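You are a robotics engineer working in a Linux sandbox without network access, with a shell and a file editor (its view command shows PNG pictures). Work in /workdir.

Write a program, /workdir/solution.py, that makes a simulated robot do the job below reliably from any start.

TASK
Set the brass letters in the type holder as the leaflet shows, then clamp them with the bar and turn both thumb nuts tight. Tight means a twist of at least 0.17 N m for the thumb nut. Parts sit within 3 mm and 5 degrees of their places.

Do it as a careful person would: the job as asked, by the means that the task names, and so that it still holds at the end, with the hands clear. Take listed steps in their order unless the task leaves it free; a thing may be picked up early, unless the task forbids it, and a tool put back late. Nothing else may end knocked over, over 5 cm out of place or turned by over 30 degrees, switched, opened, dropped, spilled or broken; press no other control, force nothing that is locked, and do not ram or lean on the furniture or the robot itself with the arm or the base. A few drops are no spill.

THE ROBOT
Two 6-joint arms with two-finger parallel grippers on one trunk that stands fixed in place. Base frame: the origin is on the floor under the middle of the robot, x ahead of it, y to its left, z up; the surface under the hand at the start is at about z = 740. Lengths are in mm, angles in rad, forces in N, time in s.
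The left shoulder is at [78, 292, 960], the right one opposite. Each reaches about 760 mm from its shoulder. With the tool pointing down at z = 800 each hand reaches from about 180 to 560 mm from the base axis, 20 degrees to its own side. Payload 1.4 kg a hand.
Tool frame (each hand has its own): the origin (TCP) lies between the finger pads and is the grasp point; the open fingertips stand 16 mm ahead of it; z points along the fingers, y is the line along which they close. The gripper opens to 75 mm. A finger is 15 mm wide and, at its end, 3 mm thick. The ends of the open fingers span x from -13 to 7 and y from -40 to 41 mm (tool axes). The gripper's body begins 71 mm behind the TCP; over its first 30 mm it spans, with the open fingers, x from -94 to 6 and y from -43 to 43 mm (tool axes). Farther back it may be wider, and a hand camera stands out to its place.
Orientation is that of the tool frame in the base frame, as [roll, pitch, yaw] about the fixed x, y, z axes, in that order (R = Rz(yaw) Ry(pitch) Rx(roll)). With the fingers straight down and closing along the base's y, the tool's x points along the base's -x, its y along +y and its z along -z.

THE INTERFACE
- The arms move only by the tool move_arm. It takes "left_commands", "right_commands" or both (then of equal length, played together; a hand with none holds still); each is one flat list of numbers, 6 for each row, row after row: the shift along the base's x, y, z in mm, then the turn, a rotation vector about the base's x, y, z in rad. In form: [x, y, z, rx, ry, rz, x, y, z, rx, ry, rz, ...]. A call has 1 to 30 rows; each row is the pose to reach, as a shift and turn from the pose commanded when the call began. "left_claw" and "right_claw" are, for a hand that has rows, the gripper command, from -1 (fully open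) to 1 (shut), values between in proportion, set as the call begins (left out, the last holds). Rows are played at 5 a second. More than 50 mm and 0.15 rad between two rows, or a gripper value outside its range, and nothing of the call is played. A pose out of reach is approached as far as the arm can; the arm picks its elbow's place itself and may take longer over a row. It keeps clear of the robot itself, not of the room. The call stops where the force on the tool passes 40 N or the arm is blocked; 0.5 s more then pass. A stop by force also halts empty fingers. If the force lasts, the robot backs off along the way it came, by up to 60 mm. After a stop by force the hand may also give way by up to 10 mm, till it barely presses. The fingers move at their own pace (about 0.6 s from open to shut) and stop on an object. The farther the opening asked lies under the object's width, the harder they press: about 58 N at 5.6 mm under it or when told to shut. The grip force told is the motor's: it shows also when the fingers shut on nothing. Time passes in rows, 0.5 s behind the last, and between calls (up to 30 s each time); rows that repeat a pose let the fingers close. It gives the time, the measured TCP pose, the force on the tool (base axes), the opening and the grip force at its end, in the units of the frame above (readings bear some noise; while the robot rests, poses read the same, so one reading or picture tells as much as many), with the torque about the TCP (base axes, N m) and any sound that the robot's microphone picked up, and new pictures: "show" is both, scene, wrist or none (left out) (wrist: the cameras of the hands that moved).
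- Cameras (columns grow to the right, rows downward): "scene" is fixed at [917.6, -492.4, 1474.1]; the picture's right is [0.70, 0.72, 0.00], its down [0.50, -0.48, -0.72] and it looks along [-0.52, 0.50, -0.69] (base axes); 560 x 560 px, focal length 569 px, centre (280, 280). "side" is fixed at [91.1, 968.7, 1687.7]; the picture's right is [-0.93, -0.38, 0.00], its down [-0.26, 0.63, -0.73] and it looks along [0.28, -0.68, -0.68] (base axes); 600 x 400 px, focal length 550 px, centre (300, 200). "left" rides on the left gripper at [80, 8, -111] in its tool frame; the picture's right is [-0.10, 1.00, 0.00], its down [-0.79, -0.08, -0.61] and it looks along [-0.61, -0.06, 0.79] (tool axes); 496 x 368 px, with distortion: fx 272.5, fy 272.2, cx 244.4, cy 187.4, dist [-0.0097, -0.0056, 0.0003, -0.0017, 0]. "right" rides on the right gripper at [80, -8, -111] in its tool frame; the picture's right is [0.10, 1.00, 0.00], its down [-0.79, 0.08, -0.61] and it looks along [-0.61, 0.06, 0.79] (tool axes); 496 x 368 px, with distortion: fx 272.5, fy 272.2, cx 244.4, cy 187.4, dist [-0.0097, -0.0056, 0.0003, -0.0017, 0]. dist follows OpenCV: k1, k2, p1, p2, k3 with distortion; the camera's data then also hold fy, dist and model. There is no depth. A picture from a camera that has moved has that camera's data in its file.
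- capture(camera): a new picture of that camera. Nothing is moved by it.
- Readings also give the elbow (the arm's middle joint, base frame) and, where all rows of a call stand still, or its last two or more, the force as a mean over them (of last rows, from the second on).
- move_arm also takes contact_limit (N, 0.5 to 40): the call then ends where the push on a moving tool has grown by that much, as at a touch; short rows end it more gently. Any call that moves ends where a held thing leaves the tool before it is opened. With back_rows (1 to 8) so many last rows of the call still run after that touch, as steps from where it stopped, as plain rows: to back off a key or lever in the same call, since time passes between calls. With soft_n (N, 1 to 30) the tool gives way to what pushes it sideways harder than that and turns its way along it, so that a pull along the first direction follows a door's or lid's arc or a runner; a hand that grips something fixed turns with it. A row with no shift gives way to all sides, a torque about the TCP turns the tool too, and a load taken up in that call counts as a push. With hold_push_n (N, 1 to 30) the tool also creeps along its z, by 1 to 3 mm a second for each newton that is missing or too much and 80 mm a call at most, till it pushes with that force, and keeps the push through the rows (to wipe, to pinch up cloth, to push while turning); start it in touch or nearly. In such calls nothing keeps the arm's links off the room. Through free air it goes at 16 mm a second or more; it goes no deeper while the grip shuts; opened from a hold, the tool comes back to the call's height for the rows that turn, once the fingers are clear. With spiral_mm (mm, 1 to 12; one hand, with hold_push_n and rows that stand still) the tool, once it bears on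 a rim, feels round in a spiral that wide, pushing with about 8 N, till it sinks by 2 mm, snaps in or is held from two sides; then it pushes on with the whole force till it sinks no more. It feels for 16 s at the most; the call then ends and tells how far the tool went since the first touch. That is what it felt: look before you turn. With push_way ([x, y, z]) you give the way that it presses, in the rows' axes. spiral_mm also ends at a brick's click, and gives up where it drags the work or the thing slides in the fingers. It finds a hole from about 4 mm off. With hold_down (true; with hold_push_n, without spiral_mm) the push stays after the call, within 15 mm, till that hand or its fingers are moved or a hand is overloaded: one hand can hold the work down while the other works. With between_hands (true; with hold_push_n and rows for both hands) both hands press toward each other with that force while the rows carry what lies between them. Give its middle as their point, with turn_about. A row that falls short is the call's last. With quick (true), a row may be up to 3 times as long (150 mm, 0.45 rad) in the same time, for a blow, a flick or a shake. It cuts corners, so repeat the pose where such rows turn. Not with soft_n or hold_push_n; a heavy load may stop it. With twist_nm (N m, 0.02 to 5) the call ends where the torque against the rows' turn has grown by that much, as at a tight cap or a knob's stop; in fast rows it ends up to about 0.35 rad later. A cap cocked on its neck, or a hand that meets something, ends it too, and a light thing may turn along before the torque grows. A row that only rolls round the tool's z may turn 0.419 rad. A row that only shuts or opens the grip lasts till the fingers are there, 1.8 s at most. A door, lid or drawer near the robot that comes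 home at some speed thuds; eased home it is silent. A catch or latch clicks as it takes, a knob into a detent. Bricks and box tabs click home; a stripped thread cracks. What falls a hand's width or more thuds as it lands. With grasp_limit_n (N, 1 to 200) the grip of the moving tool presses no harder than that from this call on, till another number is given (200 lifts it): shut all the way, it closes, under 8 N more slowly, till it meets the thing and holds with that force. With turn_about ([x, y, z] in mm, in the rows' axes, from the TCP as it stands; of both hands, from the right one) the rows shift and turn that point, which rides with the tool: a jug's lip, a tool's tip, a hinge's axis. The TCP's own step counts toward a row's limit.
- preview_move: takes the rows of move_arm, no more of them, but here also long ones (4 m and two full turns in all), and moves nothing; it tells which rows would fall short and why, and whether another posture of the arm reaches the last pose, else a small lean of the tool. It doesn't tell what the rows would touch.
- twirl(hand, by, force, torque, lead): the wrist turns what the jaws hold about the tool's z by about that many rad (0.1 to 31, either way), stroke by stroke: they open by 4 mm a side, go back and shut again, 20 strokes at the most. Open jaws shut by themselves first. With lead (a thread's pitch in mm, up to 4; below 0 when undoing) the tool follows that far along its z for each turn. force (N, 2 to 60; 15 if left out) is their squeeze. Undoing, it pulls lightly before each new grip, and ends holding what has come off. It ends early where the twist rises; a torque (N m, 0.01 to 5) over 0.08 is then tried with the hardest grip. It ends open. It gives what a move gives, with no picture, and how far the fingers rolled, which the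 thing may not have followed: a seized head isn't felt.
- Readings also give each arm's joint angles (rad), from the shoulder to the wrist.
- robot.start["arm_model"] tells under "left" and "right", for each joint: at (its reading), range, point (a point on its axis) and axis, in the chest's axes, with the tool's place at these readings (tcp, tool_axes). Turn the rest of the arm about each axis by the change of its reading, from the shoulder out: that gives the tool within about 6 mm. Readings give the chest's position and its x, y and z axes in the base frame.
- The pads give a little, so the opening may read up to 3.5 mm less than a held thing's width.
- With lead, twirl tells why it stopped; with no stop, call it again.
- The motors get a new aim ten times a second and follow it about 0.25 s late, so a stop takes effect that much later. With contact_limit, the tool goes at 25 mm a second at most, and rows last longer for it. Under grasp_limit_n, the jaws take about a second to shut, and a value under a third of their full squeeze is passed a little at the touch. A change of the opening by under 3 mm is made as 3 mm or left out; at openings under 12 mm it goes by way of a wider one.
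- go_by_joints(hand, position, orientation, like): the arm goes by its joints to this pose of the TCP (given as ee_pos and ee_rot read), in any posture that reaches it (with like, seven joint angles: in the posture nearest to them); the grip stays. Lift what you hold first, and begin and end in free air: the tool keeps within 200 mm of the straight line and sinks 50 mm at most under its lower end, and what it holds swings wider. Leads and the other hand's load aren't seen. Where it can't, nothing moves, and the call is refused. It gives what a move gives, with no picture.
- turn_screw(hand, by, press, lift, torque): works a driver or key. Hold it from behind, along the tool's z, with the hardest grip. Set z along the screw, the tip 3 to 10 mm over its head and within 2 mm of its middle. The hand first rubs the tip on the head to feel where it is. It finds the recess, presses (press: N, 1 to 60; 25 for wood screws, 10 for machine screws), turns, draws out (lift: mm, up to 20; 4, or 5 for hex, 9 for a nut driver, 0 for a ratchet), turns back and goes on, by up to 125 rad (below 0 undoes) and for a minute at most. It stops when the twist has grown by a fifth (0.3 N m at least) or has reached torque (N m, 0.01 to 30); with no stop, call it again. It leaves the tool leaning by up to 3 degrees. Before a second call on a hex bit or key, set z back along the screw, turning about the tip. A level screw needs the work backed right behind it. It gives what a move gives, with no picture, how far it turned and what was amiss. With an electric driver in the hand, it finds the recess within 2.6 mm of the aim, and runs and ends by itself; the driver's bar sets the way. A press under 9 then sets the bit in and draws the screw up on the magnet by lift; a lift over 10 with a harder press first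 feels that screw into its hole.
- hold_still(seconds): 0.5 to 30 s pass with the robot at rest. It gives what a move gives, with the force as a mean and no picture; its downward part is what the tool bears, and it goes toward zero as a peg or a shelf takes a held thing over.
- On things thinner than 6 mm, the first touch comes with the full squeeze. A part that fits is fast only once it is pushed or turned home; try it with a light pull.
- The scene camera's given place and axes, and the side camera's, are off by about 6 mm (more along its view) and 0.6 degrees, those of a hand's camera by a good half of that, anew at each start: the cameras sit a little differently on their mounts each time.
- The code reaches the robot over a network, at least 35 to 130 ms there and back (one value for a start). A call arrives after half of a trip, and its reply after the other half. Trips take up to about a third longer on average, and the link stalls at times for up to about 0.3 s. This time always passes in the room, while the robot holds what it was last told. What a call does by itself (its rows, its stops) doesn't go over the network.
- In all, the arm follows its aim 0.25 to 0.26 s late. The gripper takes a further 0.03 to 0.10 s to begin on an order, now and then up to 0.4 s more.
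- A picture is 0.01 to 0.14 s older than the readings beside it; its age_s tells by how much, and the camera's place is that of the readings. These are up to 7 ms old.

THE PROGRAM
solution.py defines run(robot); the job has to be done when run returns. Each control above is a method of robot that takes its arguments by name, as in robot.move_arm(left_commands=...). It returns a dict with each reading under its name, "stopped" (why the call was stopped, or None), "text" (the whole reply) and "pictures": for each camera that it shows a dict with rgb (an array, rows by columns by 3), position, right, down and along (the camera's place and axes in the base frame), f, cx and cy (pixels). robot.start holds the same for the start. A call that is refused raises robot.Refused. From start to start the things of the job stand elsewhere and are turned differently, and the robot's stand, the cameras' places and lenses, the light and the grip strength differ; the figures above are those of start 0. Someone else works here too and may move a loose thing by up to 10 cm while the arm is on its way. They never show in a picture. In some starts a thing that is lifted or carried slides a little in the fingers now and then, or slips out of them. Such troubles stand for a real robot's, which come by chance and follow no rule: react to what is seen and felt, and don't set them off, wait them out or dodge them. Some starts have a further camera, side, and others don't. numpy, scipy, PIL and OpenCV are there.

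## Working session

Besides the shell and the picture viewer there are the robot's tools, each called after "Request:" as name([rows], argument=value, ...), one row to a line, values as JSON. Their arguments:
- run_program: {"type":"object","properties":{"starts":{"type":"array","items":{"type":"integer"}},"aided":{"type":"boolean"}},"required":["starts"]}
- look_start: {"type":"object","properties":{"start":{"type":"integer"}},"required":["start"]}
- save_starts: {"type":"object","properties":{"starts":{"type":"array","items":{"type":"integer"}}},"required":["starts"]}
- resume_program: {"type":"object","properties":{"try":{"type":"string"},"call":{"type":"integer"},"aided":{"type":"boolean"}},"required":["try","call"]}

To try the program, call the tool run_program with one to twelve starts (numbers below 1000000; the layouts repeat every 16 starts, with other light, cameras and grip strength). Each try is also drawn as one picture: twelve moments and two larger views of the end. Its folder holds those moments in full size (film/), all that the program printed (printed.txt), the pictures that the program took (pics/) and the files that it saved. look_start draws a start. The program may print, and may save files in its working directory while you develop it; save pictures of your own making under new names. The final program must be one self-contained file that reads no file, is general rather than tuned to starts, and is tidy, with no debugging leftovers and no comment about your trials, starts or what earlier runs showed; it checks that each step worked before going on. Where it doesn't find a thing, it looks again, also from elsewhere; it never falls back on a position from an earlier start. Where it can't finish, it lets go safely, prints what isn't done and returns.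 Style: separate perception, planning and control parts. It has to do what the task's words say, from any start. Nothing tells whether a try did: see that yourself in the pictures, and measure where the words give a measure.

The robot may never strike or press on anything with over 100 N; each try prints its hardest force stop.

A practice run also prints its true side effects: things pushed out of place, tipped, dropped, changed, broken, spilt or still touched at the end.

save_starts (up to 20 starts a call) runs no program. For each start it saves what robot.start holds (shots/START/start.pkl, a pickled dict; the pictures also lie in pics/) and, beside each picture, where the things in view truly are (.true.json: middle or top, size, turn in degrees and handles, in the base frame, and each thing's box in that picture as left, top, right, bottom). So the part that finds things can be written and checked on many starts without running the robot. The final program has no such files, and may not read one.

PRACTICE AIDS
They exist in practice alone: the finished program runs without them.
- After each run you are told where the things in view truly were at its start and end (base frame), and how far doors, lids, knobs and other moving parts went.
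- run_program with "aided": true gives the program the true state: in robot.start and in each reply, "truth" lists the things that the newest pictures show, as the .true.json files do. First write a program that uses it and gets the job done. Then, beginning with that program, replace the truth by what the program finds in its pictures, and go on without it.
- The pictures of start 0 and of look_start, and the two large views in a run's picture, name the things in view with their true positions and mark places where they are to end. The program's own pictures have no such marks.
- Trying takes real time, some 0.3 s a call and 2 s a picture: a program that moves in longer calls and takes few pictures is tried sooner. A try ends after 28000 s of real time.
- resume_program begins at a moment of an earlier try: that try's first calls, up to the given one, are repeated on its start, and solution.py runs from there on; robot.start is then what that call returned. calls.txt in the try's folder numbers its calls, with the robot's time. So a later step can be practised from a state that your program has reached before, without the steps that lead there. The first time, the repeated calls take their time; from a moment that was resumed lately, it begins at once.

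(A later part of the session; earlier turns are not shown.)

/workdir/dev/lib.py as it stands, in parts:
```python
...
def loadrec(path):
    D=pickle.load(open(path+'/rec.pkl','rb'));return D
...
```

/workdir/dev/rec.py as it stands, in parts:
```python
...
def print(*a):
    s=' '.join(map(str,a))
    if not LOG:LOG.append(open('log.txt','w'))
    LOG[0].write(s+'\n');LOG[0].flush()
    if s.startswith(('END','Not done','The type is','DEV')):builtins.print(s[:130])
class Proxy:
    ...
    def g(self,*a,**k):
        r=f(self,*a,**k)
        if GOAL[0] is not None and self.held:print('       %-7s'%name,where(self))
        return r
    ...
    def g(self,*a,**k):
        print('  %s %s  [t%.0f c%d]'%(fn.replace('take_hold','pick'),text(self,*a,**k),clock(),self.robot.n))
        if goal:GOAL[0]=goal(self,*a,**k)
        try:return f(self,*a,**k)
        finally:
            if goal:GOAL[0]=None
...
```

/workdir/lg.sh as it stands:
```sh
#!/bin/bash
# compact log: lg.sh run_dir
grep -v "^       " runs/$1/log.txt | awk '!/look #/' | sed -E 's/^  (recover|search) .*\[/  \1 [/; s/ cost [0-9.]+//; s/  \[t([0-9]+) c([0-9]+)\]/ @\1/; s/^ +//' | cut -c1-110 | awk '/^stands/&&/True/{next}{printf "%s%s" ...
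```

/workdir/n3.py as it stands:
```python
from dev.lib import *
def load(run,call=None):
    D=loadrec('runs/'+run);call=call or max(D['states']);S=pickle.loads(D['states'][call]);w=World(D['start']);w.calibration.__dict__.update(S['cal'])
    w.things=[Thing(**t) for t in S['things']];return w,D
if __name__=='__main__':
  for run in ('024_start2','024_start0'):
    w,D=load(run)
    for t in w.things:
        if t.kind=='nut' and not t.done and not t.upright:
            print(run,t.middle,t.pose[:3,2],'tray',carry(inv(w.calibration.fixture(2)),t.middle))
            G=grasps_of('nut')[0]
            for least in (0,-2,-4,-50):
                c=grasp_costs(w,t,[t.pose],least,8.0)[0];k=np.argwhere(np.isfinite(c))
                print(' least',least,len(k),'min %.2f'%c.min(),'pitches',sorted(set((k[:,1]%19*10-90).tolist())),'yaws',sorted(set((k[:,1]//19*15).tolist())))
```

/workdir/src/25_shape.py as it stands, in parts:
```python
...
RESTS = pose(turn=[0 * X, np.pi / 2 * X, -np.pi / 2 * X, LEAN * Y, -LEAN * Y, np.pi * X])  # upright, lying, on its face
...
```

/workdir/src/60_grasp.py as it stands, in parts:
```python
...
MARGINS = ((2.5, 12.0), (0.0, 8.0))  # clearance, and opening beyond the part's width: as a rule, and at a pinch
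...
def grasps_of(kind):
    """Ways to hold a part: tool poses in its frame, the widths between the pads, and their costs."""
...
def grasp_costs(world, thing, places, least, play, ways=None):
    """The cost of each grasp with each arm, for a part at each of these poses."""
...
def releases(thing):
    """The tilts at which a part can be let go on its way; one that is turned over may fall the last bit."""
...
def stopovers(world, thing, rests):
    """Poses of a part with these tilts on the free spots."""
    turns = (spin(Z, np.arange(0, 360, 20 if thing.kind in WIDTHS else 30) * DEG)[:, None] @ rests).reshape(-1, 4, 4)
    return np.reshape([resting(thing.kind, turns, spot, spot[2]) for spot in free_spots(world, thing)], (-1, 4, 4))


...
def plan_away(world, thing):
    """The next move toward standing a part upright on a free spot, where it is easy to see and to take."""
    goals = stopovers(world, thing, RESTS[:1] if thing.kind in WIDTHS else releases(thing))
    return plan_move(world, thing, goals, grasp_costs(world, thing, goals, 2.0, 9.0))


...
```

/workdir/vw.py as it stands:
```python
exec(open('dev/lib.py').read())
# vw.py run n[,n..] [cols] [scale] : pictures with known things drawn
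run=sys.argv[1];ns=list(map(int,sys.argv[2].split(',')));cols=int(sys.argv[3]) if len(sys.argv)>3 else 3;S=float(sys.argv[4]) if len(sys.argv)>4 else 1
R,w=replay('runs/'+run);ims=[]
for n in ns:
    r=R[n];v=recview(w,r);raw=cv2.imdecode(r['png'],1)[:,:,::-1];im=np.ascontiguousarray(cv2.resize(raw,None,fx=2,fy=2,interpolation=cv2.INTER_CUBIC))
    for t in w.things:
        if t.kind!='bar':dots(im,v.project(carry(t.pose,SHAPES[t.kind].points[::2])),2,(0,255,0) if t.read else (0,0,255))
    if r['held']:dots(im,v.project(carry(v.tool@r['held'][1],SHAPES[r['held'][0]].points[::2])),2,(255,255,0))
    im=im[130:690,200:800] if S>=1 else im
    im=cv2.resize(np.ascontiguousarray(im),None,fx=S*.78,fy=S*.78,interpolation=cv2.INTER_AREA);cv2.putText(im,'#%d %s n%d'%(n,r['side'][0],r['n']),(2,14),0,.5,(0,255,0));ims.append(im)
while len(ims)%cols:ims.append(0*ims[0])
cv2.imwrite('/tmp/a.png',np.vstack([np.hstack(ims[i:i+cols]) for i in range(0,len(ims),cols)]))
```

View /tmp/a.png

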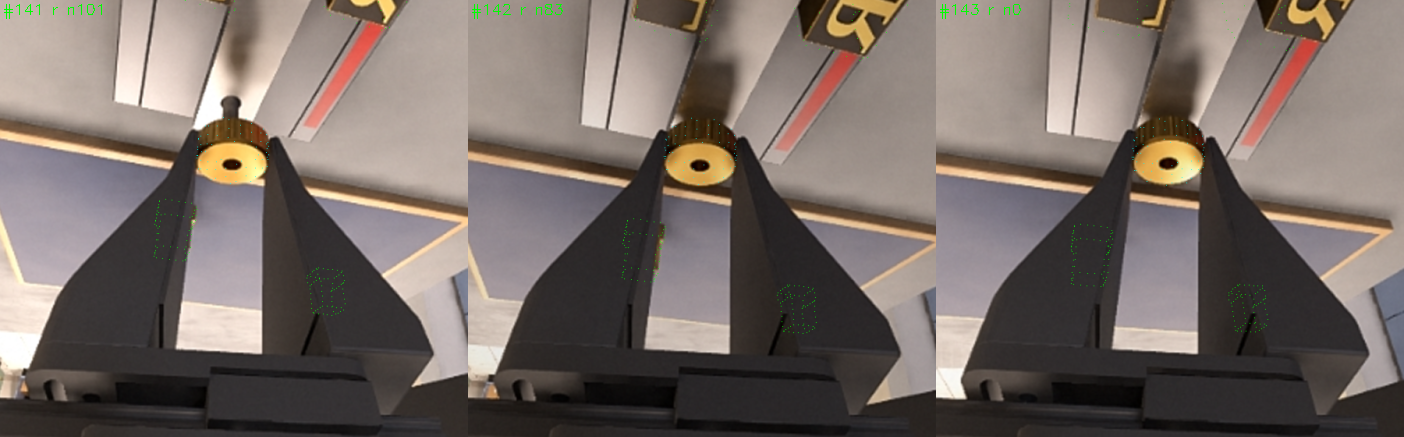

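```bash
cd /workdir && awk '/start_nut/{f=1} f' runs/026_start6/log.txt | grep -v "^     turn" | cut -c1-150 | head -50; tail -3 runs/026_start6/log.txt | cut -c1-200
```

```text
  start_nut right 160  [t1398 c769]
     look #154 r t1403 n0 jump [-0.  0.  0.] held [ 0.5 -0.   0.2 -0.  -0.1  0. ] fnan o0.62
     look #155 r t1407 n0 jump [0. 0. 0.] held [ 0.2  0.  -0.1  0.  -0.2  0. ] fnan o0.67
     sank False [ 0.8 -0.2 -1.2]
     sank False [-1.6  1.5 -1.4]
     sank False [ 0.1 -2.1 -1. ]
     sank False [ 2.5  4.1 -1.2]
     sank False [-1.3  0.6 -1.7]
     sank False [-1.9 -3.3 -1.4]
     sank True [ 0.4 -1.3 -4.9]
     look #156 r t1455 n138 jump [-0.4  1.2 -1. ]
     nut_height 31.0
     look #157 r t1570 n148 jump [ 0.6 -1.5  1.3]
     nut_height 28.1
     look #158 r t1579 n135 jump [ 0.1 -0.2 -1.2]
     nut_height 28.4
     pull_tight 0.27 read 0.01 0.03 0.01 0.07 0.15 0.21 0.29 tilt 10 angle 180
     look #159 r t1664 n0 jump [-0.1  0.2  1.1]
     nut_height 26.3
  pick nut!(642,-282,753) right w24 cost 3.1 last  [t1664 c873]
     look #160 r t1669 n31 jump [0.4 0.2 0.8]
  start_nut right 80  [t1676 c881]
     look #161 r t1681 n0 jump [-0.  0.  0.] held [ 0.6 -0.   0.2 -0.  -0.2  0. ] fnan o0.67
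     look #162 r t1690 n0 jump [0. 0. 0.] held [ 0.1 -0.1 -0.1  0.  -0.3 -0. ] fnan o0.64
     sank False [ 3.2  0.3 -3.5]
     sank False [-0.7  0.7 -3.7]
     sank False [ 1.9 -1.6 -3.9]
     sank True [-3.  -1.6 -7.2]
Trying again: the right arm does not reach that far.
  recover F!(530,209,763) P!(399,274,763) nut!(532,101,778)  [t1715 c899]
Trying again: the right arm does not reach that far.
  recover F!(530,209,763) P!(399,274,763) nut!(532,101,778)  [t1716 c900]
Trying again: the right arm does not reach that far.
  recover F!(530,209,763) P!(399,274,763) nut!(532,101,778)  [t1717 c901]
Trying again: the right arm does not reach that far.
  recover F!(530,209,763) P!(399,274,763) nut!(532,101,778)  [t1718 c902]
Trying again: the right arm does not reach that far.
  recover F!(530,209,763) P!(399,274,763) nut!(532,101,778)  [t1720 c903]
Trying again: the right arm does not reach that far.
  recover F!(530,209,763) P!(399,274,763) nut!(532,101,778)  [t1721 c904]
Trying again: the right arm does not reach that far.
  recover F!(530,209,763) P!(399,274,763) nut!(532,101,778)  [t1722 c905]
Trying again: the right arm does not reach that far.
  recover F!(530,209,763) P!(399,274,763) nut!(532,101,778)  [t1723 c906]
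Trying again: the right arm does not reach that far.
  recover F!(530,209,763) P!(399,274,763) nut!(532,101,778)  [t1724 c907]
Trying again: the right arm does not reach that far.
  recover F!(530,209,763) P!(399,274,763) nut!(532,101,778)  [t1725 c908]
Trying again: the right arm does not reach that far.
  recover F!(530,209,763) P!(399,274,763) nut!(532,101,778)  [t1726 c909]
Trying again: the right arm does not reach that far.
Not done: tightening the right nut; tightening the left nut.
END t1779 call 964 mishaps 64 rows ['ORRAVEL', 'ATELIER'] F!(530,209,763) P!(399,274,763) nut!(532,101,778)
```

```bash
cd /workdir && python vw.py 026_start6 154,159,161 3 0.6; cat src/30_view.py | sed -n 150,369p
```

```text
    for yaw in np.multiply(yaws, DEG):
        local = abs(grid(span, span, [0]) @ spin(Z, yaw)[:3, :3])[:, :2].reshape(len(span), len(span), 2)
        inside, band = (local < half).all(-1), (local < np.add(half, 4 * cell)).all(-1)
        kernel = (inside / inside.sum() - 0.5 * (band & ~inside) / max(inside.sum(), (band & ~inside).sum()))
        score = cv2.filter2D(votes, -1, kernel.astype(np.float32), borderType=cv2.BORDER_CONSTANT)
        i, j = np.unravel_index(np.argmax(score), score.shape)
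        best = max(best, (xs[i], ys[j], yaw, score[i, j]), key=lambda entry: entry[3])
    return np.array(best[:3]), best[3]


def find_stripe(view):
    """The pixels of both ends of the holder's red stripe, and whether all of it shows; None if it is not there."""
    place, share = find_patch([view], is_red, np.array([3.1, STRIPE[2]]), TABLE + RAIL, 2.0)
    if share < 0.4:
        return None
    frame = pose((*place[:2], TABLE + RAIL), place[2] * Z)
    pixels = np.argwhere(is_red(view.rgb) & (view.hidden == 0))[:, ::-1]
    local = carry(inv(frame), view.on_level(pixels, TABLE + RAIL))
    local = local[(abs(local[:, 0]) < 9) & (abs(local[:, 1]) < STRIPE[2] + 60)]
    line, (low, high) = np.polyfit(local[:, 1], local[:, 0], 1), np.percentile(local[:, 1], [0.3, 99.7])
    along = lambda ys: view.project(carry(frame, np.c_[np.polyval(line, ys), ys, 0 * ys]))
    whole = view.shows(along(np.linspace(low - 8, high + 8, 60))).all() and 0.8 < (high - low) / STRIPE[2] / 2 < 1.2
    return along(np.array([low, high])), whole


class Calibration:
    """Least-squares estimate of the arms' errors, the cameras' mounts and the fixtures' places.

    Each arm has joint offsets, joint flex under load, backlash, a step of its base and a step of
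    its camera. Each fixture (holder, left tray, right tray) has x, y and yaw.
    """

    SPREAD = np.r_[np.full(6, 2.5 * DEG), np.array([0.01, 0.1, 0.2, 0.5, 0.5, 0.5]) * DEG, np.full(6, 0.04 * DEG),
                   10, 10, 10, DEG, DEG, DEG, 4, 4, 4, np.full(3, 0.4 * DEG)]
    USUAL = np.r_[np.zeros(6), 0, 0.03, 0.02, 0.3, 0.3, 0, -0.13, -0.04, 0, -0.03, -0.07, -0.04, np.zeros(12)] * DEG
    PART = {"left": slice(0, 30), "right": slice(30, 60)}
    EDGE_NOISE = 0.8  # pixels; neighbouring edge points err together, so more than one point's noise

    def __init__(self, chains, mounts):
        self.chains, self.mounts = chains, mounts
        self.expected = np.r_[self.USUAL, self.USUAL, np.zeros(9)]
        self.x = self.expected.copy()
        self.prior = np.diag(np.r_[self.SPREAD, self.SPREAD, np.tile([60, 60, 0.2], 3)] ** -2.0)
        self.cov = inv(self.prior)
        self.known, self.fingers_seen = [False] * 3, set()
        self.records = {side: [] for side in SIDES}

    def fixture(self, index, x=None):
        px, py, yaw = (self.x[60:] if x is None else x)[3 * index:3 * index + 3]
        return pose((px, py, TABLE), yaw * Z)

    def add_fixture(self, index, place):
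        self.x[60 + 3 * index:63 + 3 * index] = self.expected[60 + 3 * index:63 + 3 * index] = place
        self.known[index] = True

    def anchor(self):
        """From now on the holder stays where it is thought to be, and all else is told relative to it."""
        self.prior[60:63, 60:63] += np.diag([1e4, 1e4, 1e8])
        self.expected[60:63] = self.x[60:63]
        self.solve()

    def mount(self, side):
        return nudge(self.mounts[side], self.x[self.PART[side]][24:])

    def _stand(self, side):
        base = pose(self.chains[side].base)
        return nudge(base, self.x[self.PART[side]][18:24]) @ inv(base)

    def _error(self, side, q, lash):
        x, torque = self.x[self.PART[side]], self.chains[side].mechanics(q)[2]
        return x[:6] + x[6:12] * torque + x[12:18] * lash, torque

    def tool(self, side, q, lash=0.0):
        """The true tool pose at these joint readings."""
        return self._stand(side) @ self.chains[side].tool(q + self._error(side, q, lash)[0])

    def joints(self, side, tool):
        """The joint readings at which the tool truly has this pose (NaN if out of reach)."""
        q = self.chains[side].joints(inv(self._stand(side)) @ tool)
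        rough = np.nan_to_num(q) - self.x[self.PART[side]][:6]
        return q - self._error(side, rough, 0.0)[0]

    def _predict(self, side, q, lash):
        """Camera poses, their derivatives by the arm's unknowns, and the scatter of single poses."""
        error, torque = self._error(side, q, lash)
        tool, jacobian, _ = self.chains[side].mechanics(q + error)
        tool = self._stand(side) @ tool
        camera = tool @ self.mount(side)

        def relay(origin):
            turning = np.broadcast_to(np.eye(6)[3:], q.shape[:-1] + (3, 6))
            return np.concatenate([lever(camera[..., :3, 3] - origin), turning], -2)

        joints = relay(tool[..., :3, 3]) @ jacobian
        mount = np.zeros_like(joints)
        mount[..., :3, :3] = mount[..., 3:, 3:] = tool[..., :3, :3]
        basis = np.concatenate([joints, joints * torque[..., None, :], joints * lash[..., None, :],
                                relay(self.chains[side].base), mount], -1)
        scatter = joints @ np.swapaxes(joints, -1, -2) * (0.08 * DEG) ** 2
        return camera, basis, scatter + np.diag(np.repeat([0.3, 0.04 * DEG], 3) ** 2)

    def _place(self, view, camera):
        view.camera, view.tool = camera, camera @ inv(self.mount(view.side))

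    def foresee(self, view, q, lash):
        """Give a view the camera pose that the readings alone suggest."""
        self._place(view, self._predict(view.side, q, lash)[0])
        solids = [carry(view.tool, solid) for solid in hand_solids(view.opening)]
        view.hidden = view.paint(solids, 2 if view.side in self.fingers_seen else 12)

    def locate(self, view, q, lash, covers=(), hint=None):
        """Fit a view to the fixtures' edges and learn from it. Gives the number of edge points that fit.

        covers are solids that may hide edges; hint pairs points of the holder with their rough pixels.
        """
        self.foresee(view, q, lash)
        start, basis, scatter = self._predict(view.side, q, lash)
        link = np.zeros((15, 69))
        link[:6, self.PART[view.side]], link[6:, 60:] = basis, np.eye(9)
        cov = link @ self.cov @ link.T
        cov[:6, :6] += scatter
        prior, z = inv(cov), np.zeros(15)
        hidden = view.hidden | view.paint(covers, 3) | cv2.dilate((view.brass > 0.9).astype(np.uint8), None)

        def equations(index, local, found, normal):
            place = self.fixture(index, self.x[60:] + z[6:])
            points = carry(place, local)
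            residual, slope = view.misfit(points, found, normal)
            rows = np.zeros((len(points), 15))
            rows[:, :6] = -np.einsum("ni,nij->nj", slope, lever(points - view.eye))
            moves = lever(points - place[:3, 3])[..., [0, 1, 5]]
            rows[:, 6 + 3 * index:9 + 3 * index] = np.einsum("ni,nij->nj", slope, moves)
            return residual, rows

        def improve(matches, scale, noise):
            for _ in range(3):
                residual, rows = map(np.concatenate, zip(*(equations(*match) for match in matches)))
                weight = trust(residual, scale) / noise ** 2
                info, pull = rows.T @ (rows * weight[:, None]), rows.T @ (weight * residual)
                step = -np.linalg.solve(info + prior, pull + prior @ z)
                z[:] += step
                self._place(view, nudge(start, z[:6]))
            return residual, info, pull + info @ step

        if hint is not None:
            improve([(0, *hint, np.tile(axis, (len(hint[0]), 1))) for axis in np.eye(2)], 500.0, 3.0)
        reaches = (12, 7, 4, 2.5) if hint is not None or len(self.records[view.side]) < 12 else (6, 3, 2)
        for reach in reaches:
            matches, expected = [], 0
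            for index in np.flatnonzero(self.known):
                local = FIXTURE_OUTLINES[index]
                outline = local.at(self.fixture(index, self.x[60:] + z[6:]))
                sight = unit(view.eye - outline.points)
                facing = (sight * outline.outward).sum(1)
                clear = np.select([outline.kind == DARK, outline.kind == LIGHT], [facing < -0.03, facing > 0.2], True)
                keep = clear & (sight[:, 2] > 0.3) & ((outline.kind >= BLUE) | (reach < 7))
                good, found, normal = view.trace(outline[keep], reach, hidden)
                matches.append((index, local.points[keep][good], found[good], normal[good]))
                expected += view.shows(view.project(outline.points[keep]), hidden).sum()
            if sum(len(match[1]) for match in matches) < 15:
                self._place(view, start)
                return 0
            residual, info, pull = improve(matches, max(0.7, reach / 2.5), max(self.EDGE_NOISE, reach / 3))
        fitting = int((abs(residual) < 1).sum())
        if fitting < 0.58 * expected or z @ prior @ z > 150:
            self._place(view, start)
            return 0
        values, vectors = np.linalg.eigh(info)
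        strong = values > 1e-4
        root = (vectors * np.sqrt(values * strong)).T
        target = -(vectors.T @ pull) * strong / np.sqrt(np.maximum(values, 1e-4))
        soften = inv(np.linalg.cholesky(np.eye(15) + root[:, :6] @ scatter @ root[:, :6].T))
        self.records[view.side].append((q, lash, view.camera, self.x[60:] + z[6:], soften @ root, soften @ target))
        self.solve()
        self._place(view, view.camera)
        return fitting

    def fit_fingers(self, view):
        """Learn from the fingertips in a view how the camera sits on the hand."""
        local, part = finger_outline(view.opening), self.PART[view.side]
        index = np.arange(part.start + 24, part.stop)
        prior, step, nothing = inv(self.cov[np.ix_(index, index)]), np.zeros(6), 0 * view.hidden
        for reach in (14, 8, 4, 2, 2):
            view.camera = nudge(self.mounts[view.side], self.x[index] + step)
            good, found, normal = view.trace(local, reach, nothing)
            residual, slope = view.misfit(local.points[good], found[good], normal[good])
            rows = -np.einsum("ni,nij->nj", slope, lever(local.points[good] - view.eye))
            weight = trust(residual, reach) / self.EDGE_NOISE ** 2
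            info = rows.T @ (rows * weight[:, None])
            step = step - np.linalg.solve(info + prior, rows.T @ (weight * residual) + prior @ step)
        if (abs(residual) < 1).sum() < 0.7 * len(local.points):
            return False
        total = self.prior @ self.expected
        total[index] += (info + prior) @ step + info @ self.x[index]
        self.prior[np.ix_(index, index)] += info
        self.expected = np.linalg.solve(self.prior, total)
        self.fingers_seen.add(view.side)
        self.solve()
        return True

    def solve(self):
        for _ in range(2):
            info, pull = self.prior.copy(), self.prior @ (self.x - self.expected)
            for side, records in self.records.items():
                if not records:
                    continue
                q, lash, camera, fixtures, root, target = map(np.array, zip(*records))
                predicted, basis, _ = self._predict(side, q, lash)
                away = np.concatenate([gap(predicted, camera), self.x[60:] - fixtures], 1)
                residual = (root @ away[..., None])[..., 0] - target
                rows = np.zeros((len(q), 15, 69))
                rows[..., self.PART[side]], rows[..., 60:] = root[..., :6] @ basis, root[..., 6:]
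                weight = np.ones(len(q)) if len(q) < 4 else 1 / (1 + (residual ** 2).sum(1) / 30)
                rows, residual = rows * weight[:, None, None] ** 0.5, residual * weight[:, None] ** 0.5
                rows = rows.reshape(-1, 69)
                info, pull = info + rows.T @ rows, pull + rows.T @ residual.ravel()
            self.cov = inv(info)
            self.x = self.x - self.cov @ pull
```

View /tmp/a.png

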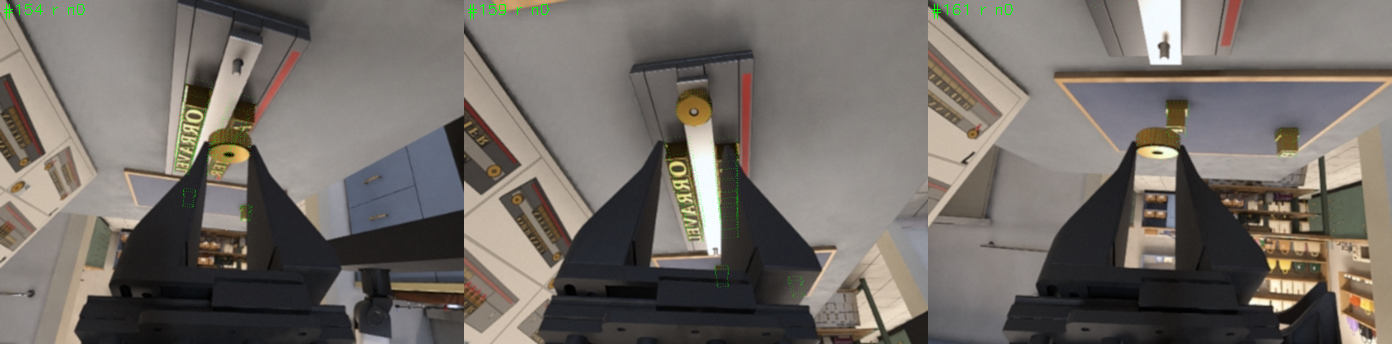

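```bash
cd /workdir && ./lg.sh 026_start4 | head -24 | cut -c1-400; python - <<'E'
from n3 import *
D=loadrec('runs/026_start4');print(sorted(D['states'])[:12])
E
```

```text
inspect lump?(427,139,753) @97; inspect lump?(556,435,753) @119; inspect I?(426,138,750 t96) @134; inspect V?(549,434,750 t96) @148; inspect I?(425,139,750 t96) @162; inspect V?(548,432,750 t96) @167; survey done t202 [ 538.1   -6.6    0.   506.2  283.7    0.   508.5 -297.7    0. ]
I?(427,138,750 t96) L!(445,252,763) A(487,278,763) F(539,218,763) E(542,255,763) R(604,262,763) E!(566,356,763
pick I?(427,138,750 t96) right w13  @202; put [ 352.1 -117.5  742.8] tilt 15 @227
pick V?(549,435,750 t96) left w22  @240; put [347.7  72.7 751.8] tilt 96 @271
inspect V?(353,63,750 t96) @285; inspect V?(353,62,750 t96) @292; inspect V?(353,63,750 t96) @299; pick V?(353,62,750 t96) right w22  @306; put [393.1  96.7 742.8] tilt 15 @334
pick O(395,95,755) right w18 last @348; seat O @364
make_room R(604,262,763) @397
pick A(604,310,763) left w18 last @397; put [395. 100. 740.] tilt 0 @430
make_room R!(604,261,763) @443
pick E!(542,255,763) left w18 last @443; put [395. 200. 748.] tilt 0 @467
make_room R!(604,262,763) @480
inspect R!(604,262,763) @480; make_room R!(603,262,763) @496
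inspect R!(603,262,763) @496; make_room R!(603,261,763) @512
pick lump?(603,261,761) left w38 last @512; put [355.   0. 740.] tilt 0 @538
make_room R(606,-222,763) @551
pick nut(561,-265,753) right w24 last @551; put [ 435. -140.  740.] tilt 0 @582
make_room R!(607,-222,763) @599
inspect R!(607,-222,763) @599; make_room R!(607,-221,763) @614
inspect R!(607,-221,763) @614; make_room R!(607,-222,763) @631
pick lump?(607,-222,761) right w38 last @631; put [415. -60. 740.] tilt 0 @651
make_room R!(557,-463,755) @670
inspect R!(557,-463,755) @670; make_room R!(557,-461,755) @686
inspect R!(557,-461,755) @686; make_room R!(558,-460,755) @702
pick lump?(558,-460,753) right w38 last @702; put [ 435. -140.  740.] tilt 0 @725
[0, 127, 146, 168, 171, 174, 177, 197, 222, 242, 260, 263]
```

```bash
cd /workdir && grep -n "make_room" runs/026_start9/log.txt | head -3; ./lg.sh 026_start9 | sed -n '20,60p' | cut -c1-330
```

```text
185:  make_room I?(360,171,763 t180)  [t820 c464]
197:  make_room I?(355,178,763 t180)  [t871 c491]
211:  make_room I?(355,178,763 t180)  [t946 c527]
pick L!(257,-40,755) right w18 last @670; seat L @694
pick I?(525,240,750 t96) left w13 last @715; put [355. 180. 748.] tilt 0 @736
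inspect I?(359,170,763 t180) @752; inspect I?(360,171,763 t180) @767; inspect lump?(309,249,761) @785; inspect I?(361,171,763 t180) @804; make_room I?(360,171,763 t180) @820
pick lump?(360,171,761) left w38 last @820; put [355. 180. 748.] tilt 0 @840
inspect I?(354,179,763 t180) @850; inspect I?(354,179,763 t180) @853; inspect I?(353,177,763 t180) @863; make_room I?(355,178,763 t180) @871
pick lump?(355,178,761) left w38 last @871; put [355. 180. 748.] tilt 0 @892
inspect I?(354,177,758 t96) @902; inspect I?(354,178,763 t180) @906; inspect lump?(311,250,761) @910; inspect I?(356,179,763 t180) @930; make_room I?(355,178,763 t180) @946
pick lump?(355,178,761) left w38 last @946; put [355. 180. 748.] tilt 0 @967
inspect I?(356,177,758 t96) @978; inspect I?(356,179,763 t180) @981; inspect lump?(313,250,761) @985; inspect I?(358,180,763 t180) @1003; make_room I?(357,179,763 t180) @1019
pick lump?(357,179,761) left w38 last @1019; put [355. 180. 748.] tilt 0 @1041
inspect I?(356,178,758 t96) @1051; inspect I?(356,179,763 t180) @1055; inspect lump?(302,248,753) @1059; inspect I?(356,179,763 t180) @1077; make_room I?(357,179,763 t180) @1092
pick lump?(357,179,761) left w38 last @1092; put [355. 180. 748.] tilt 0 @1114
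inspect I?(354,179,758 t96) @1124; inspect I?(355,180,763 t180) @1127; inspect I?(354,181,763 t180) @1132; make_room I?(356,181,763 t180) @1139
pick lump?(356,181,761) left w38 last @1139; put [355. 180. 748.] tilt 0 @1157
inspect I?(356,179,758 t96) @1168; inspect I?(357,180,763 t180) @1171; inspect I?(356,180,763 t180) @1175; make_room I?(357,181,763 t180) @1182
pick lump?(357,181,761) left w38 last @1182; put [355. 180. 748.] tilt 0 @1203
inspect I?(356,178,758 t96) @1214; inspect I?(356,179,763 t180) @1217; inspect I?(355,179,763 t180) @1221; make_room I?(357,180,763 t180) @1229
pick lump?(357,180,761) left w38 last @1229; put [355. 180. 748.] tilt 0 @1253
inspect I?(356,179,758 t96) @1264; inspect I?(356,180,763 t180) @1268; inspect I?(355,180,763 t180) @1272; make_room I?(357,180,763 t180) @1279
pick lump?(357,180,761) left w38 last @1279; put [355. 180. 748.] tilt 0 @1300
inspect I?(356,179,758 t96) @1311; inspect I?(356,180,763 t180) @1314; inspect I?(356,181,763 t180) @1318; make_room I?(357,181,763 t180) @1325
pick lump?(357,181,761) left w38 last @1325; put [355. 180. 748.] tilt 0 @1345
inspect I?(355,179,758 t96) @1355; inspect I?(356,179,763 t180) @1358; inspect I?(355,180,763 t180) @1362; make_room I?(357,181,763 t180) @1369
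pick lump?(357,181,761) left w38 last @1369; put [355. 180. 748.] tilt 0 @1389
inspect I?(356,179,758 t96) @1400; inspect I?(356,180,763 t180) @1403; inspect I?(355,180,763 t180) @1407; make_room I?(358,181,763 t180) @1414
pick lump?(358,181,761) left w38 last @1414; put [355. 180. 748.] tilt 0 @1433
inspect I?(357,180,758 t96) @1444; inspect I?(357,180,763 t180) @1447; inspect I?(356,181,763 t180) @1451; make_room I?(358,181,763 t180) @1458
pick lump?(358,181,761) left w38 last @1458; put [355. 180. 748.] tilt 0 @1478
inspect I?(355,180,758 t96) @1489; inspect I?(355,181,763 t180) @1492; inspect I?(355,181,763 t180) @1496; Not done: setting IER of ATELIER; laying the bar; tightening the right nut; tightening the left nut.
END t1509 call 837 mishaps 0 rows ['ORRAVEL', 'ATEL'] R!(300,75,763) F!(369,66,763) P!(242,137,763) E(478,86,7
```

```bash
cd /workdir && cat src/25_shape.py; cat > q1.py <<'E'
from n3 import *
w,D=load('026_start9',464)
t=[t for t in w.things if t.kind=='I'][0];print(t.pose,t.read)
G,Wd,E=grasps_of('I')
for least,play in MARGINS:
    tk=grasp_costs(w,t,[t.pose],least,play)[0];k=np.isfinite(tk)
    print(least,k.sum(1),set(Wd[k.any(0)]))
    stops=stopovers(w,t,releases(t));c=grasp_costs(w,t,stops,least+1,play)
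    print(len(stops),[int(np.isfinite((c[i::3]+tk)).sum()) for i in range(3)])
    goals=stopovers(w,t,RESTS[:1]);g=grasp_costs(w,t,goals,2.,9.)
    print('goal',[int(np.isfinite((c[i::3]+g.min(0))).sum()) for i in range(3)])
print(plan_away(w,t))
E
python q1.py
```

```text
# A block's frame lies under the middle of its foot; x points to the glyph's top, z to its face.
WIDTHS = dict(A=21.0, E=18.0, F=17.0, I=13.0, L=17.0, O=21.0, P=19.0, R=20.0, T=19.0, V=22.0)
FOOT_DEPTH, FOOT_HEIGHT, BODY_DEPTH, BODY_HEIGHT, TYPE_HEIGHT = 22.0, 9.0, 18.0, 29.5, 31.0
NUT_RADIUS, NUT_HEIGHT, NUT_BORE = 12.0, 10.0, 3.1
WEIGHTS = dict(nut=0.4, bar=3.3)
BAR_HALF, BAR_HEIGHT, BAR_BORE = (10.5, 130.0), 8.0, 3.8

# The glyphs as they stand on the blocks, mirrored: strokes (left, right, bottom, top, slant) ...
STROKES = dict(
    A=[(-7.8, -3.7, -7, 7, 6), (6.1, 7.7, -7, 7, -6), (-8.5, -1.5, -7, -5.8, 0), (3.6, 8.4, -7, -5.8, 0),
       (-2.5, 4.5, -2.4, -1.1, 0)],
    E=[(1.5, 5.4, -7, 7, 0), (-5.8, 7.1, 5.6, 7, 0), (-6.5, 7.1, -7, -5.6, 0), (-3, 1.6, -0.6, 0.8, 0),
       (-3.8, -2.5, -2.1, 2.2, 0), (-5.9, -4.5, 3.3, 7, 0), (-6.6, -4.8, -7, -3, -0.7)],
    F=[(0.7, 4.5, -7, 7, 0), (-6.2, 6.2, 5.6, 7, 0), (-1.6, 6.2, -7, -5.7, 0), (-3.2, 1.4, -1.1, 0.3, 0),
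       (-4.3, -2.8, -2.7, 1.9, 0), (-6.2, -4.7, 3.3, 7, 0)],
    I=[(-2.3, 2.3, -7, 7, 0), (-4.7, 4.7, 5.8, 7, 0), (-4.7, 4.7, -7, -5.8, 0)],
    L=[(1.4, 5, -7, 7, 0), (-0.6, 6.6, 5.8, 7, 0), (-6, 6.6, -7, -5.6, 0), (-5.7, -4.1, -7, -2.9, -0.9)],
    O=[],
    P=[(1.3, 5.6, -7, 7, 0), (-0.6, 7.4, 5.7, 7, 0), (-1.3, 7.4, -7, -5.7, 0), (-0.6, 2.9, -1.4, 0, 0)],
    R=[(2.6, 6.4, -7, 7, 0), (0, 8, 5.6, 7, 0), (0.9, 8, -7, -5.8, 0), (-7.3, -3.2, -7, -0.7, 4.7),
       (-8, -4, -7, -5.8, 0), (0, 3, -1.2, 0.2, 0)],
    T=[(-2, 2, -7, 7, 0), (-7.8, 7.8, 5.6, 7, 0), (-4.4, 4.4, -7, -5.8, 0), (-7.8, -6.2, 3, 7, 0), (6.2, 7.8, 3, 7, 0)],
    V=[(-0.9, 1.1, -7, 7, -7), (-1.5, 2.9, -3.8, 7, 5.4), (-0.9, 1.3, -7, -3.8, 1.6), (-8.9, -3.9, 5.8, 7, 0),
       (1.9, 8.9, 5.8, 7, 0)])
# ... and bowls (middle, outer radii, inner radii, right end).
BOWLS = dict(O=((0, 0), (8.9, 7), (4.6, 5.8), 9), P=((-0.6, 2.8), (6.9, 4.2), (2.3, 2.9), 0),
             R=((0.3, 2.8), (5.9, 4.2), (2, 2.7), 0.6))


GRAIN, SHEET = 0.25, 56  # faces are drawn with cells this size, this many to each side
CELL = 3 * GRAIN  # and are compared with pictures on a grid this fine


@lru_cache(maxsize=None)
def ink(kind):
    """The bright parts of a face, drawn over its x and y."""
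    fine = (np.arange(5 * (2 * SHEET + 1)) - 5 * SHEET - 2) * GRAIN / 5
    v, u = np.meshgrid(fine, -fine, indexing="ij")
    bright = np.hypot(u, v) > NUT_BORE if kind == "nut" else np.zeros(u.shape, bool)
    for left, right, bottom, top, slant in STROKES.get(kind, ()):
        across = u - slant * (v - bottom) / (top - bottom)
        bright |= (across > left) & (across < right) & (v > bottom) & (v < top)
    if kind in BOWLS:
        middle, outer, inner, end = BOWLS[kind]
        offset = np.dstack([u, v]) - middle
        bright |= (norm(offset / outer) < 1) & (norm(offset / inner) > 1) & (u < end)
    return cv2.resize(bright.astype(np.float32), (2 * SHEET + 1,) * 2, interpolation=cv2.INTER_AREA)


class Shape:
    """A prism: a counter-clockwise profile in a frame's x-y plane, drawn out along its z."""

    def __init__(self, profile, frame, low, high, boxes, convex=False):
        self.boxes = [(np.array(a, float), np.array(b, float)) for a, b in boxes]
        ring = np.c_[profile, np.zeros(len(profile))]
        ahead, before = np.roll(ring, -1, 0), np.roll(ring, 1, 0)
        rows = []
        for point, following, previous in zip(ring, ahead, before):
            normal, last = np.cross(unit(following - point), Z), np.cross(unit(point - previous), Z)
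            edges = [(point + z * Z, following + z * Z, normal, s * Z) for z, s in ((low, -1), (high, 1))]
            if np.cross(last, normal)[2] > 0:
                edges.append((point + low * Z, point + high * Z, last, normal))
            for a, b, first, second in edges:
                count = max(1, int(norm(b - a) / 2))
                rows += [[a + t * (b - a), unit(b - a), first, second] for t in (np.arange(count) + 0.7) / (count + 0.4)]
        self.points, self.along, self.first, self.second = np.moveaxis(np.array(rows) @ frame[:3, :3].T, 1, 0)
        self.corners = carry(frame, np.vstack([ring + low * Z, ring + high * Z]))
        self.pieces = [self.corners] if convex else [grid(*zip(a, b)) for a, b in self.boxes]
        self.middle = (self.corners.min(0) + self.corners.max(0)) / 2


def block_shape(width):
    foot, body, y = FOOT_DEPTH / 2, BODY_DEPTH / 2, width / 2
    half = [(foot, 0), (foot, FOOT_HEIGHT), (body, FOOT_HEIGHT), (body, BODY_HEIGHT)]
    boxes = [((-foot, -y, 0), (foot, y, FOOT_HEIGHT)), ((-body, -y, 0), (body, y, BODY_HEIGHT))]
    return Shape(half + [(-x, z) for x, z in half[::-1]], spin(X, np.pi / 2), -y, y, boxes)


def round_shape(radius, height):
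    angles = np.arange(20) * np.pi / 10
    spans = [(radius * np.cos(a), radius * np.sin(a)) for a in np.array([22, 45, 68]) * DEG]
    boxes = [((-x, -y, 0), (x, y, height)) for x, y in np.multiply(spans, 1.07)]
    return Shape(radius * np.c_[np.cos(angles), np.sin(angles)], np.eye(4), 0, height, boxes, convex=True)


SHAPES = {letter: block_shape(width) for letter, width in WIDTHS.items()}
SHAPES["nut"] = round_shape(NUT_RADIUS, NUT_HEIGHT)
SHAPES["lump"] = round_shape(19.0, 26.0)  # brass that is not yet known for what it is
SHAPES["bar"] = Shape(np.multiply([(1, -1), (1, 1), (-1, 1), (-1, -1)], BAR_HALF), np.eye(4), 0, BAR_HEIGHT,
                      [((-BAR_HALF[0], -BAR_HALF[1], 0), (*BAR_HALF, BAR_HEIGHT))])


def bar_marks():
    """The edges of the bar's top that tell where it lies along its length: its ends and its holes."""
    edges = rectangle(-BAR_HALF[0], *BAR_HALF, BAR_HEIGHT, STEEL)[2:]
    ring = carry(spin(Z, np.arange(13) * np.pi / 6), BAR_BORE * X)
    for centre in STUDS + BAR_HEIGHT * Z:
        edges += [(a + centre, b + centre, -unit(a + b), LIGHT) for a, b in zip(ring, ring[1:])]
    return Outline.of(edges, 2.0)


def bar_between(near, far):
    """The bar's pose in the holder with one hole at a point and the other toward a second."""
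    along = unit(far - near) * np.copysign(1, far[1] - near[1])
    across = unit(np.cross(along, Z))
    place = pose(near + STUD_Y * unit(far - near))
    place[:3, :3] = np.c_[across, along, np.cross(across, along)]
    return place


BAR_SIDES = Outline.of([edge for z, kind in ((BAR_HEIGHT, STEEL), (0, STEEL_FOOT))
                        for edge in rectangle(-BAR_HALF[0], *BAR_HALF, z, kind)[:2]], 3.0)
BAR_MARKS = bar_marks()
CLAMPED = BAR_SEAT + BAR_HEIGHT  # the height of a nut that is home
LEAN = np.pi / 2 + np.arctan((FOOT_DEPTH - BODY_DEPTH) / 2 / (BODY_HEIGHT - FOOT_HEIGHT))
RESTS = pose(turn=[0 * X, np.pi / 2 * X, -np.pi / 2 * X, LEAN * Y, -LEAN * Y, np.pi * X])  # upright, lying, on its face


def resting(kind, turn, at, ground):
    """The pose of a part that is turned like this, has its middle over a point and touches the ground."""
    low = carry(turn, SHAPES[kind].corners)[..., 2].min(-1)
    shift = np.asarray(at, float) * (1, 1, 0) - carry(turn, SHAPES[kind].middle) * (1, 1, 0)
    return shifted(turn, shift + np.multiply.outer(ground - low, Z))


[[  0.14   0.99   0.   360.28]
 [  0.99  -0.14  -0.   171.03]
 [  0.     0.    -1.   777.5 ]
 [  0.     0.     0.     1.  ]] False
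2.5 [91 24] {np.float64(13.0)}
216 [0, 357, 2315]
goal [0, 0, 0]
0.0 [93 24] {np.float64(13.0)}
216 [0, 438, 2435]
goal [0, 0, 0]
None
```

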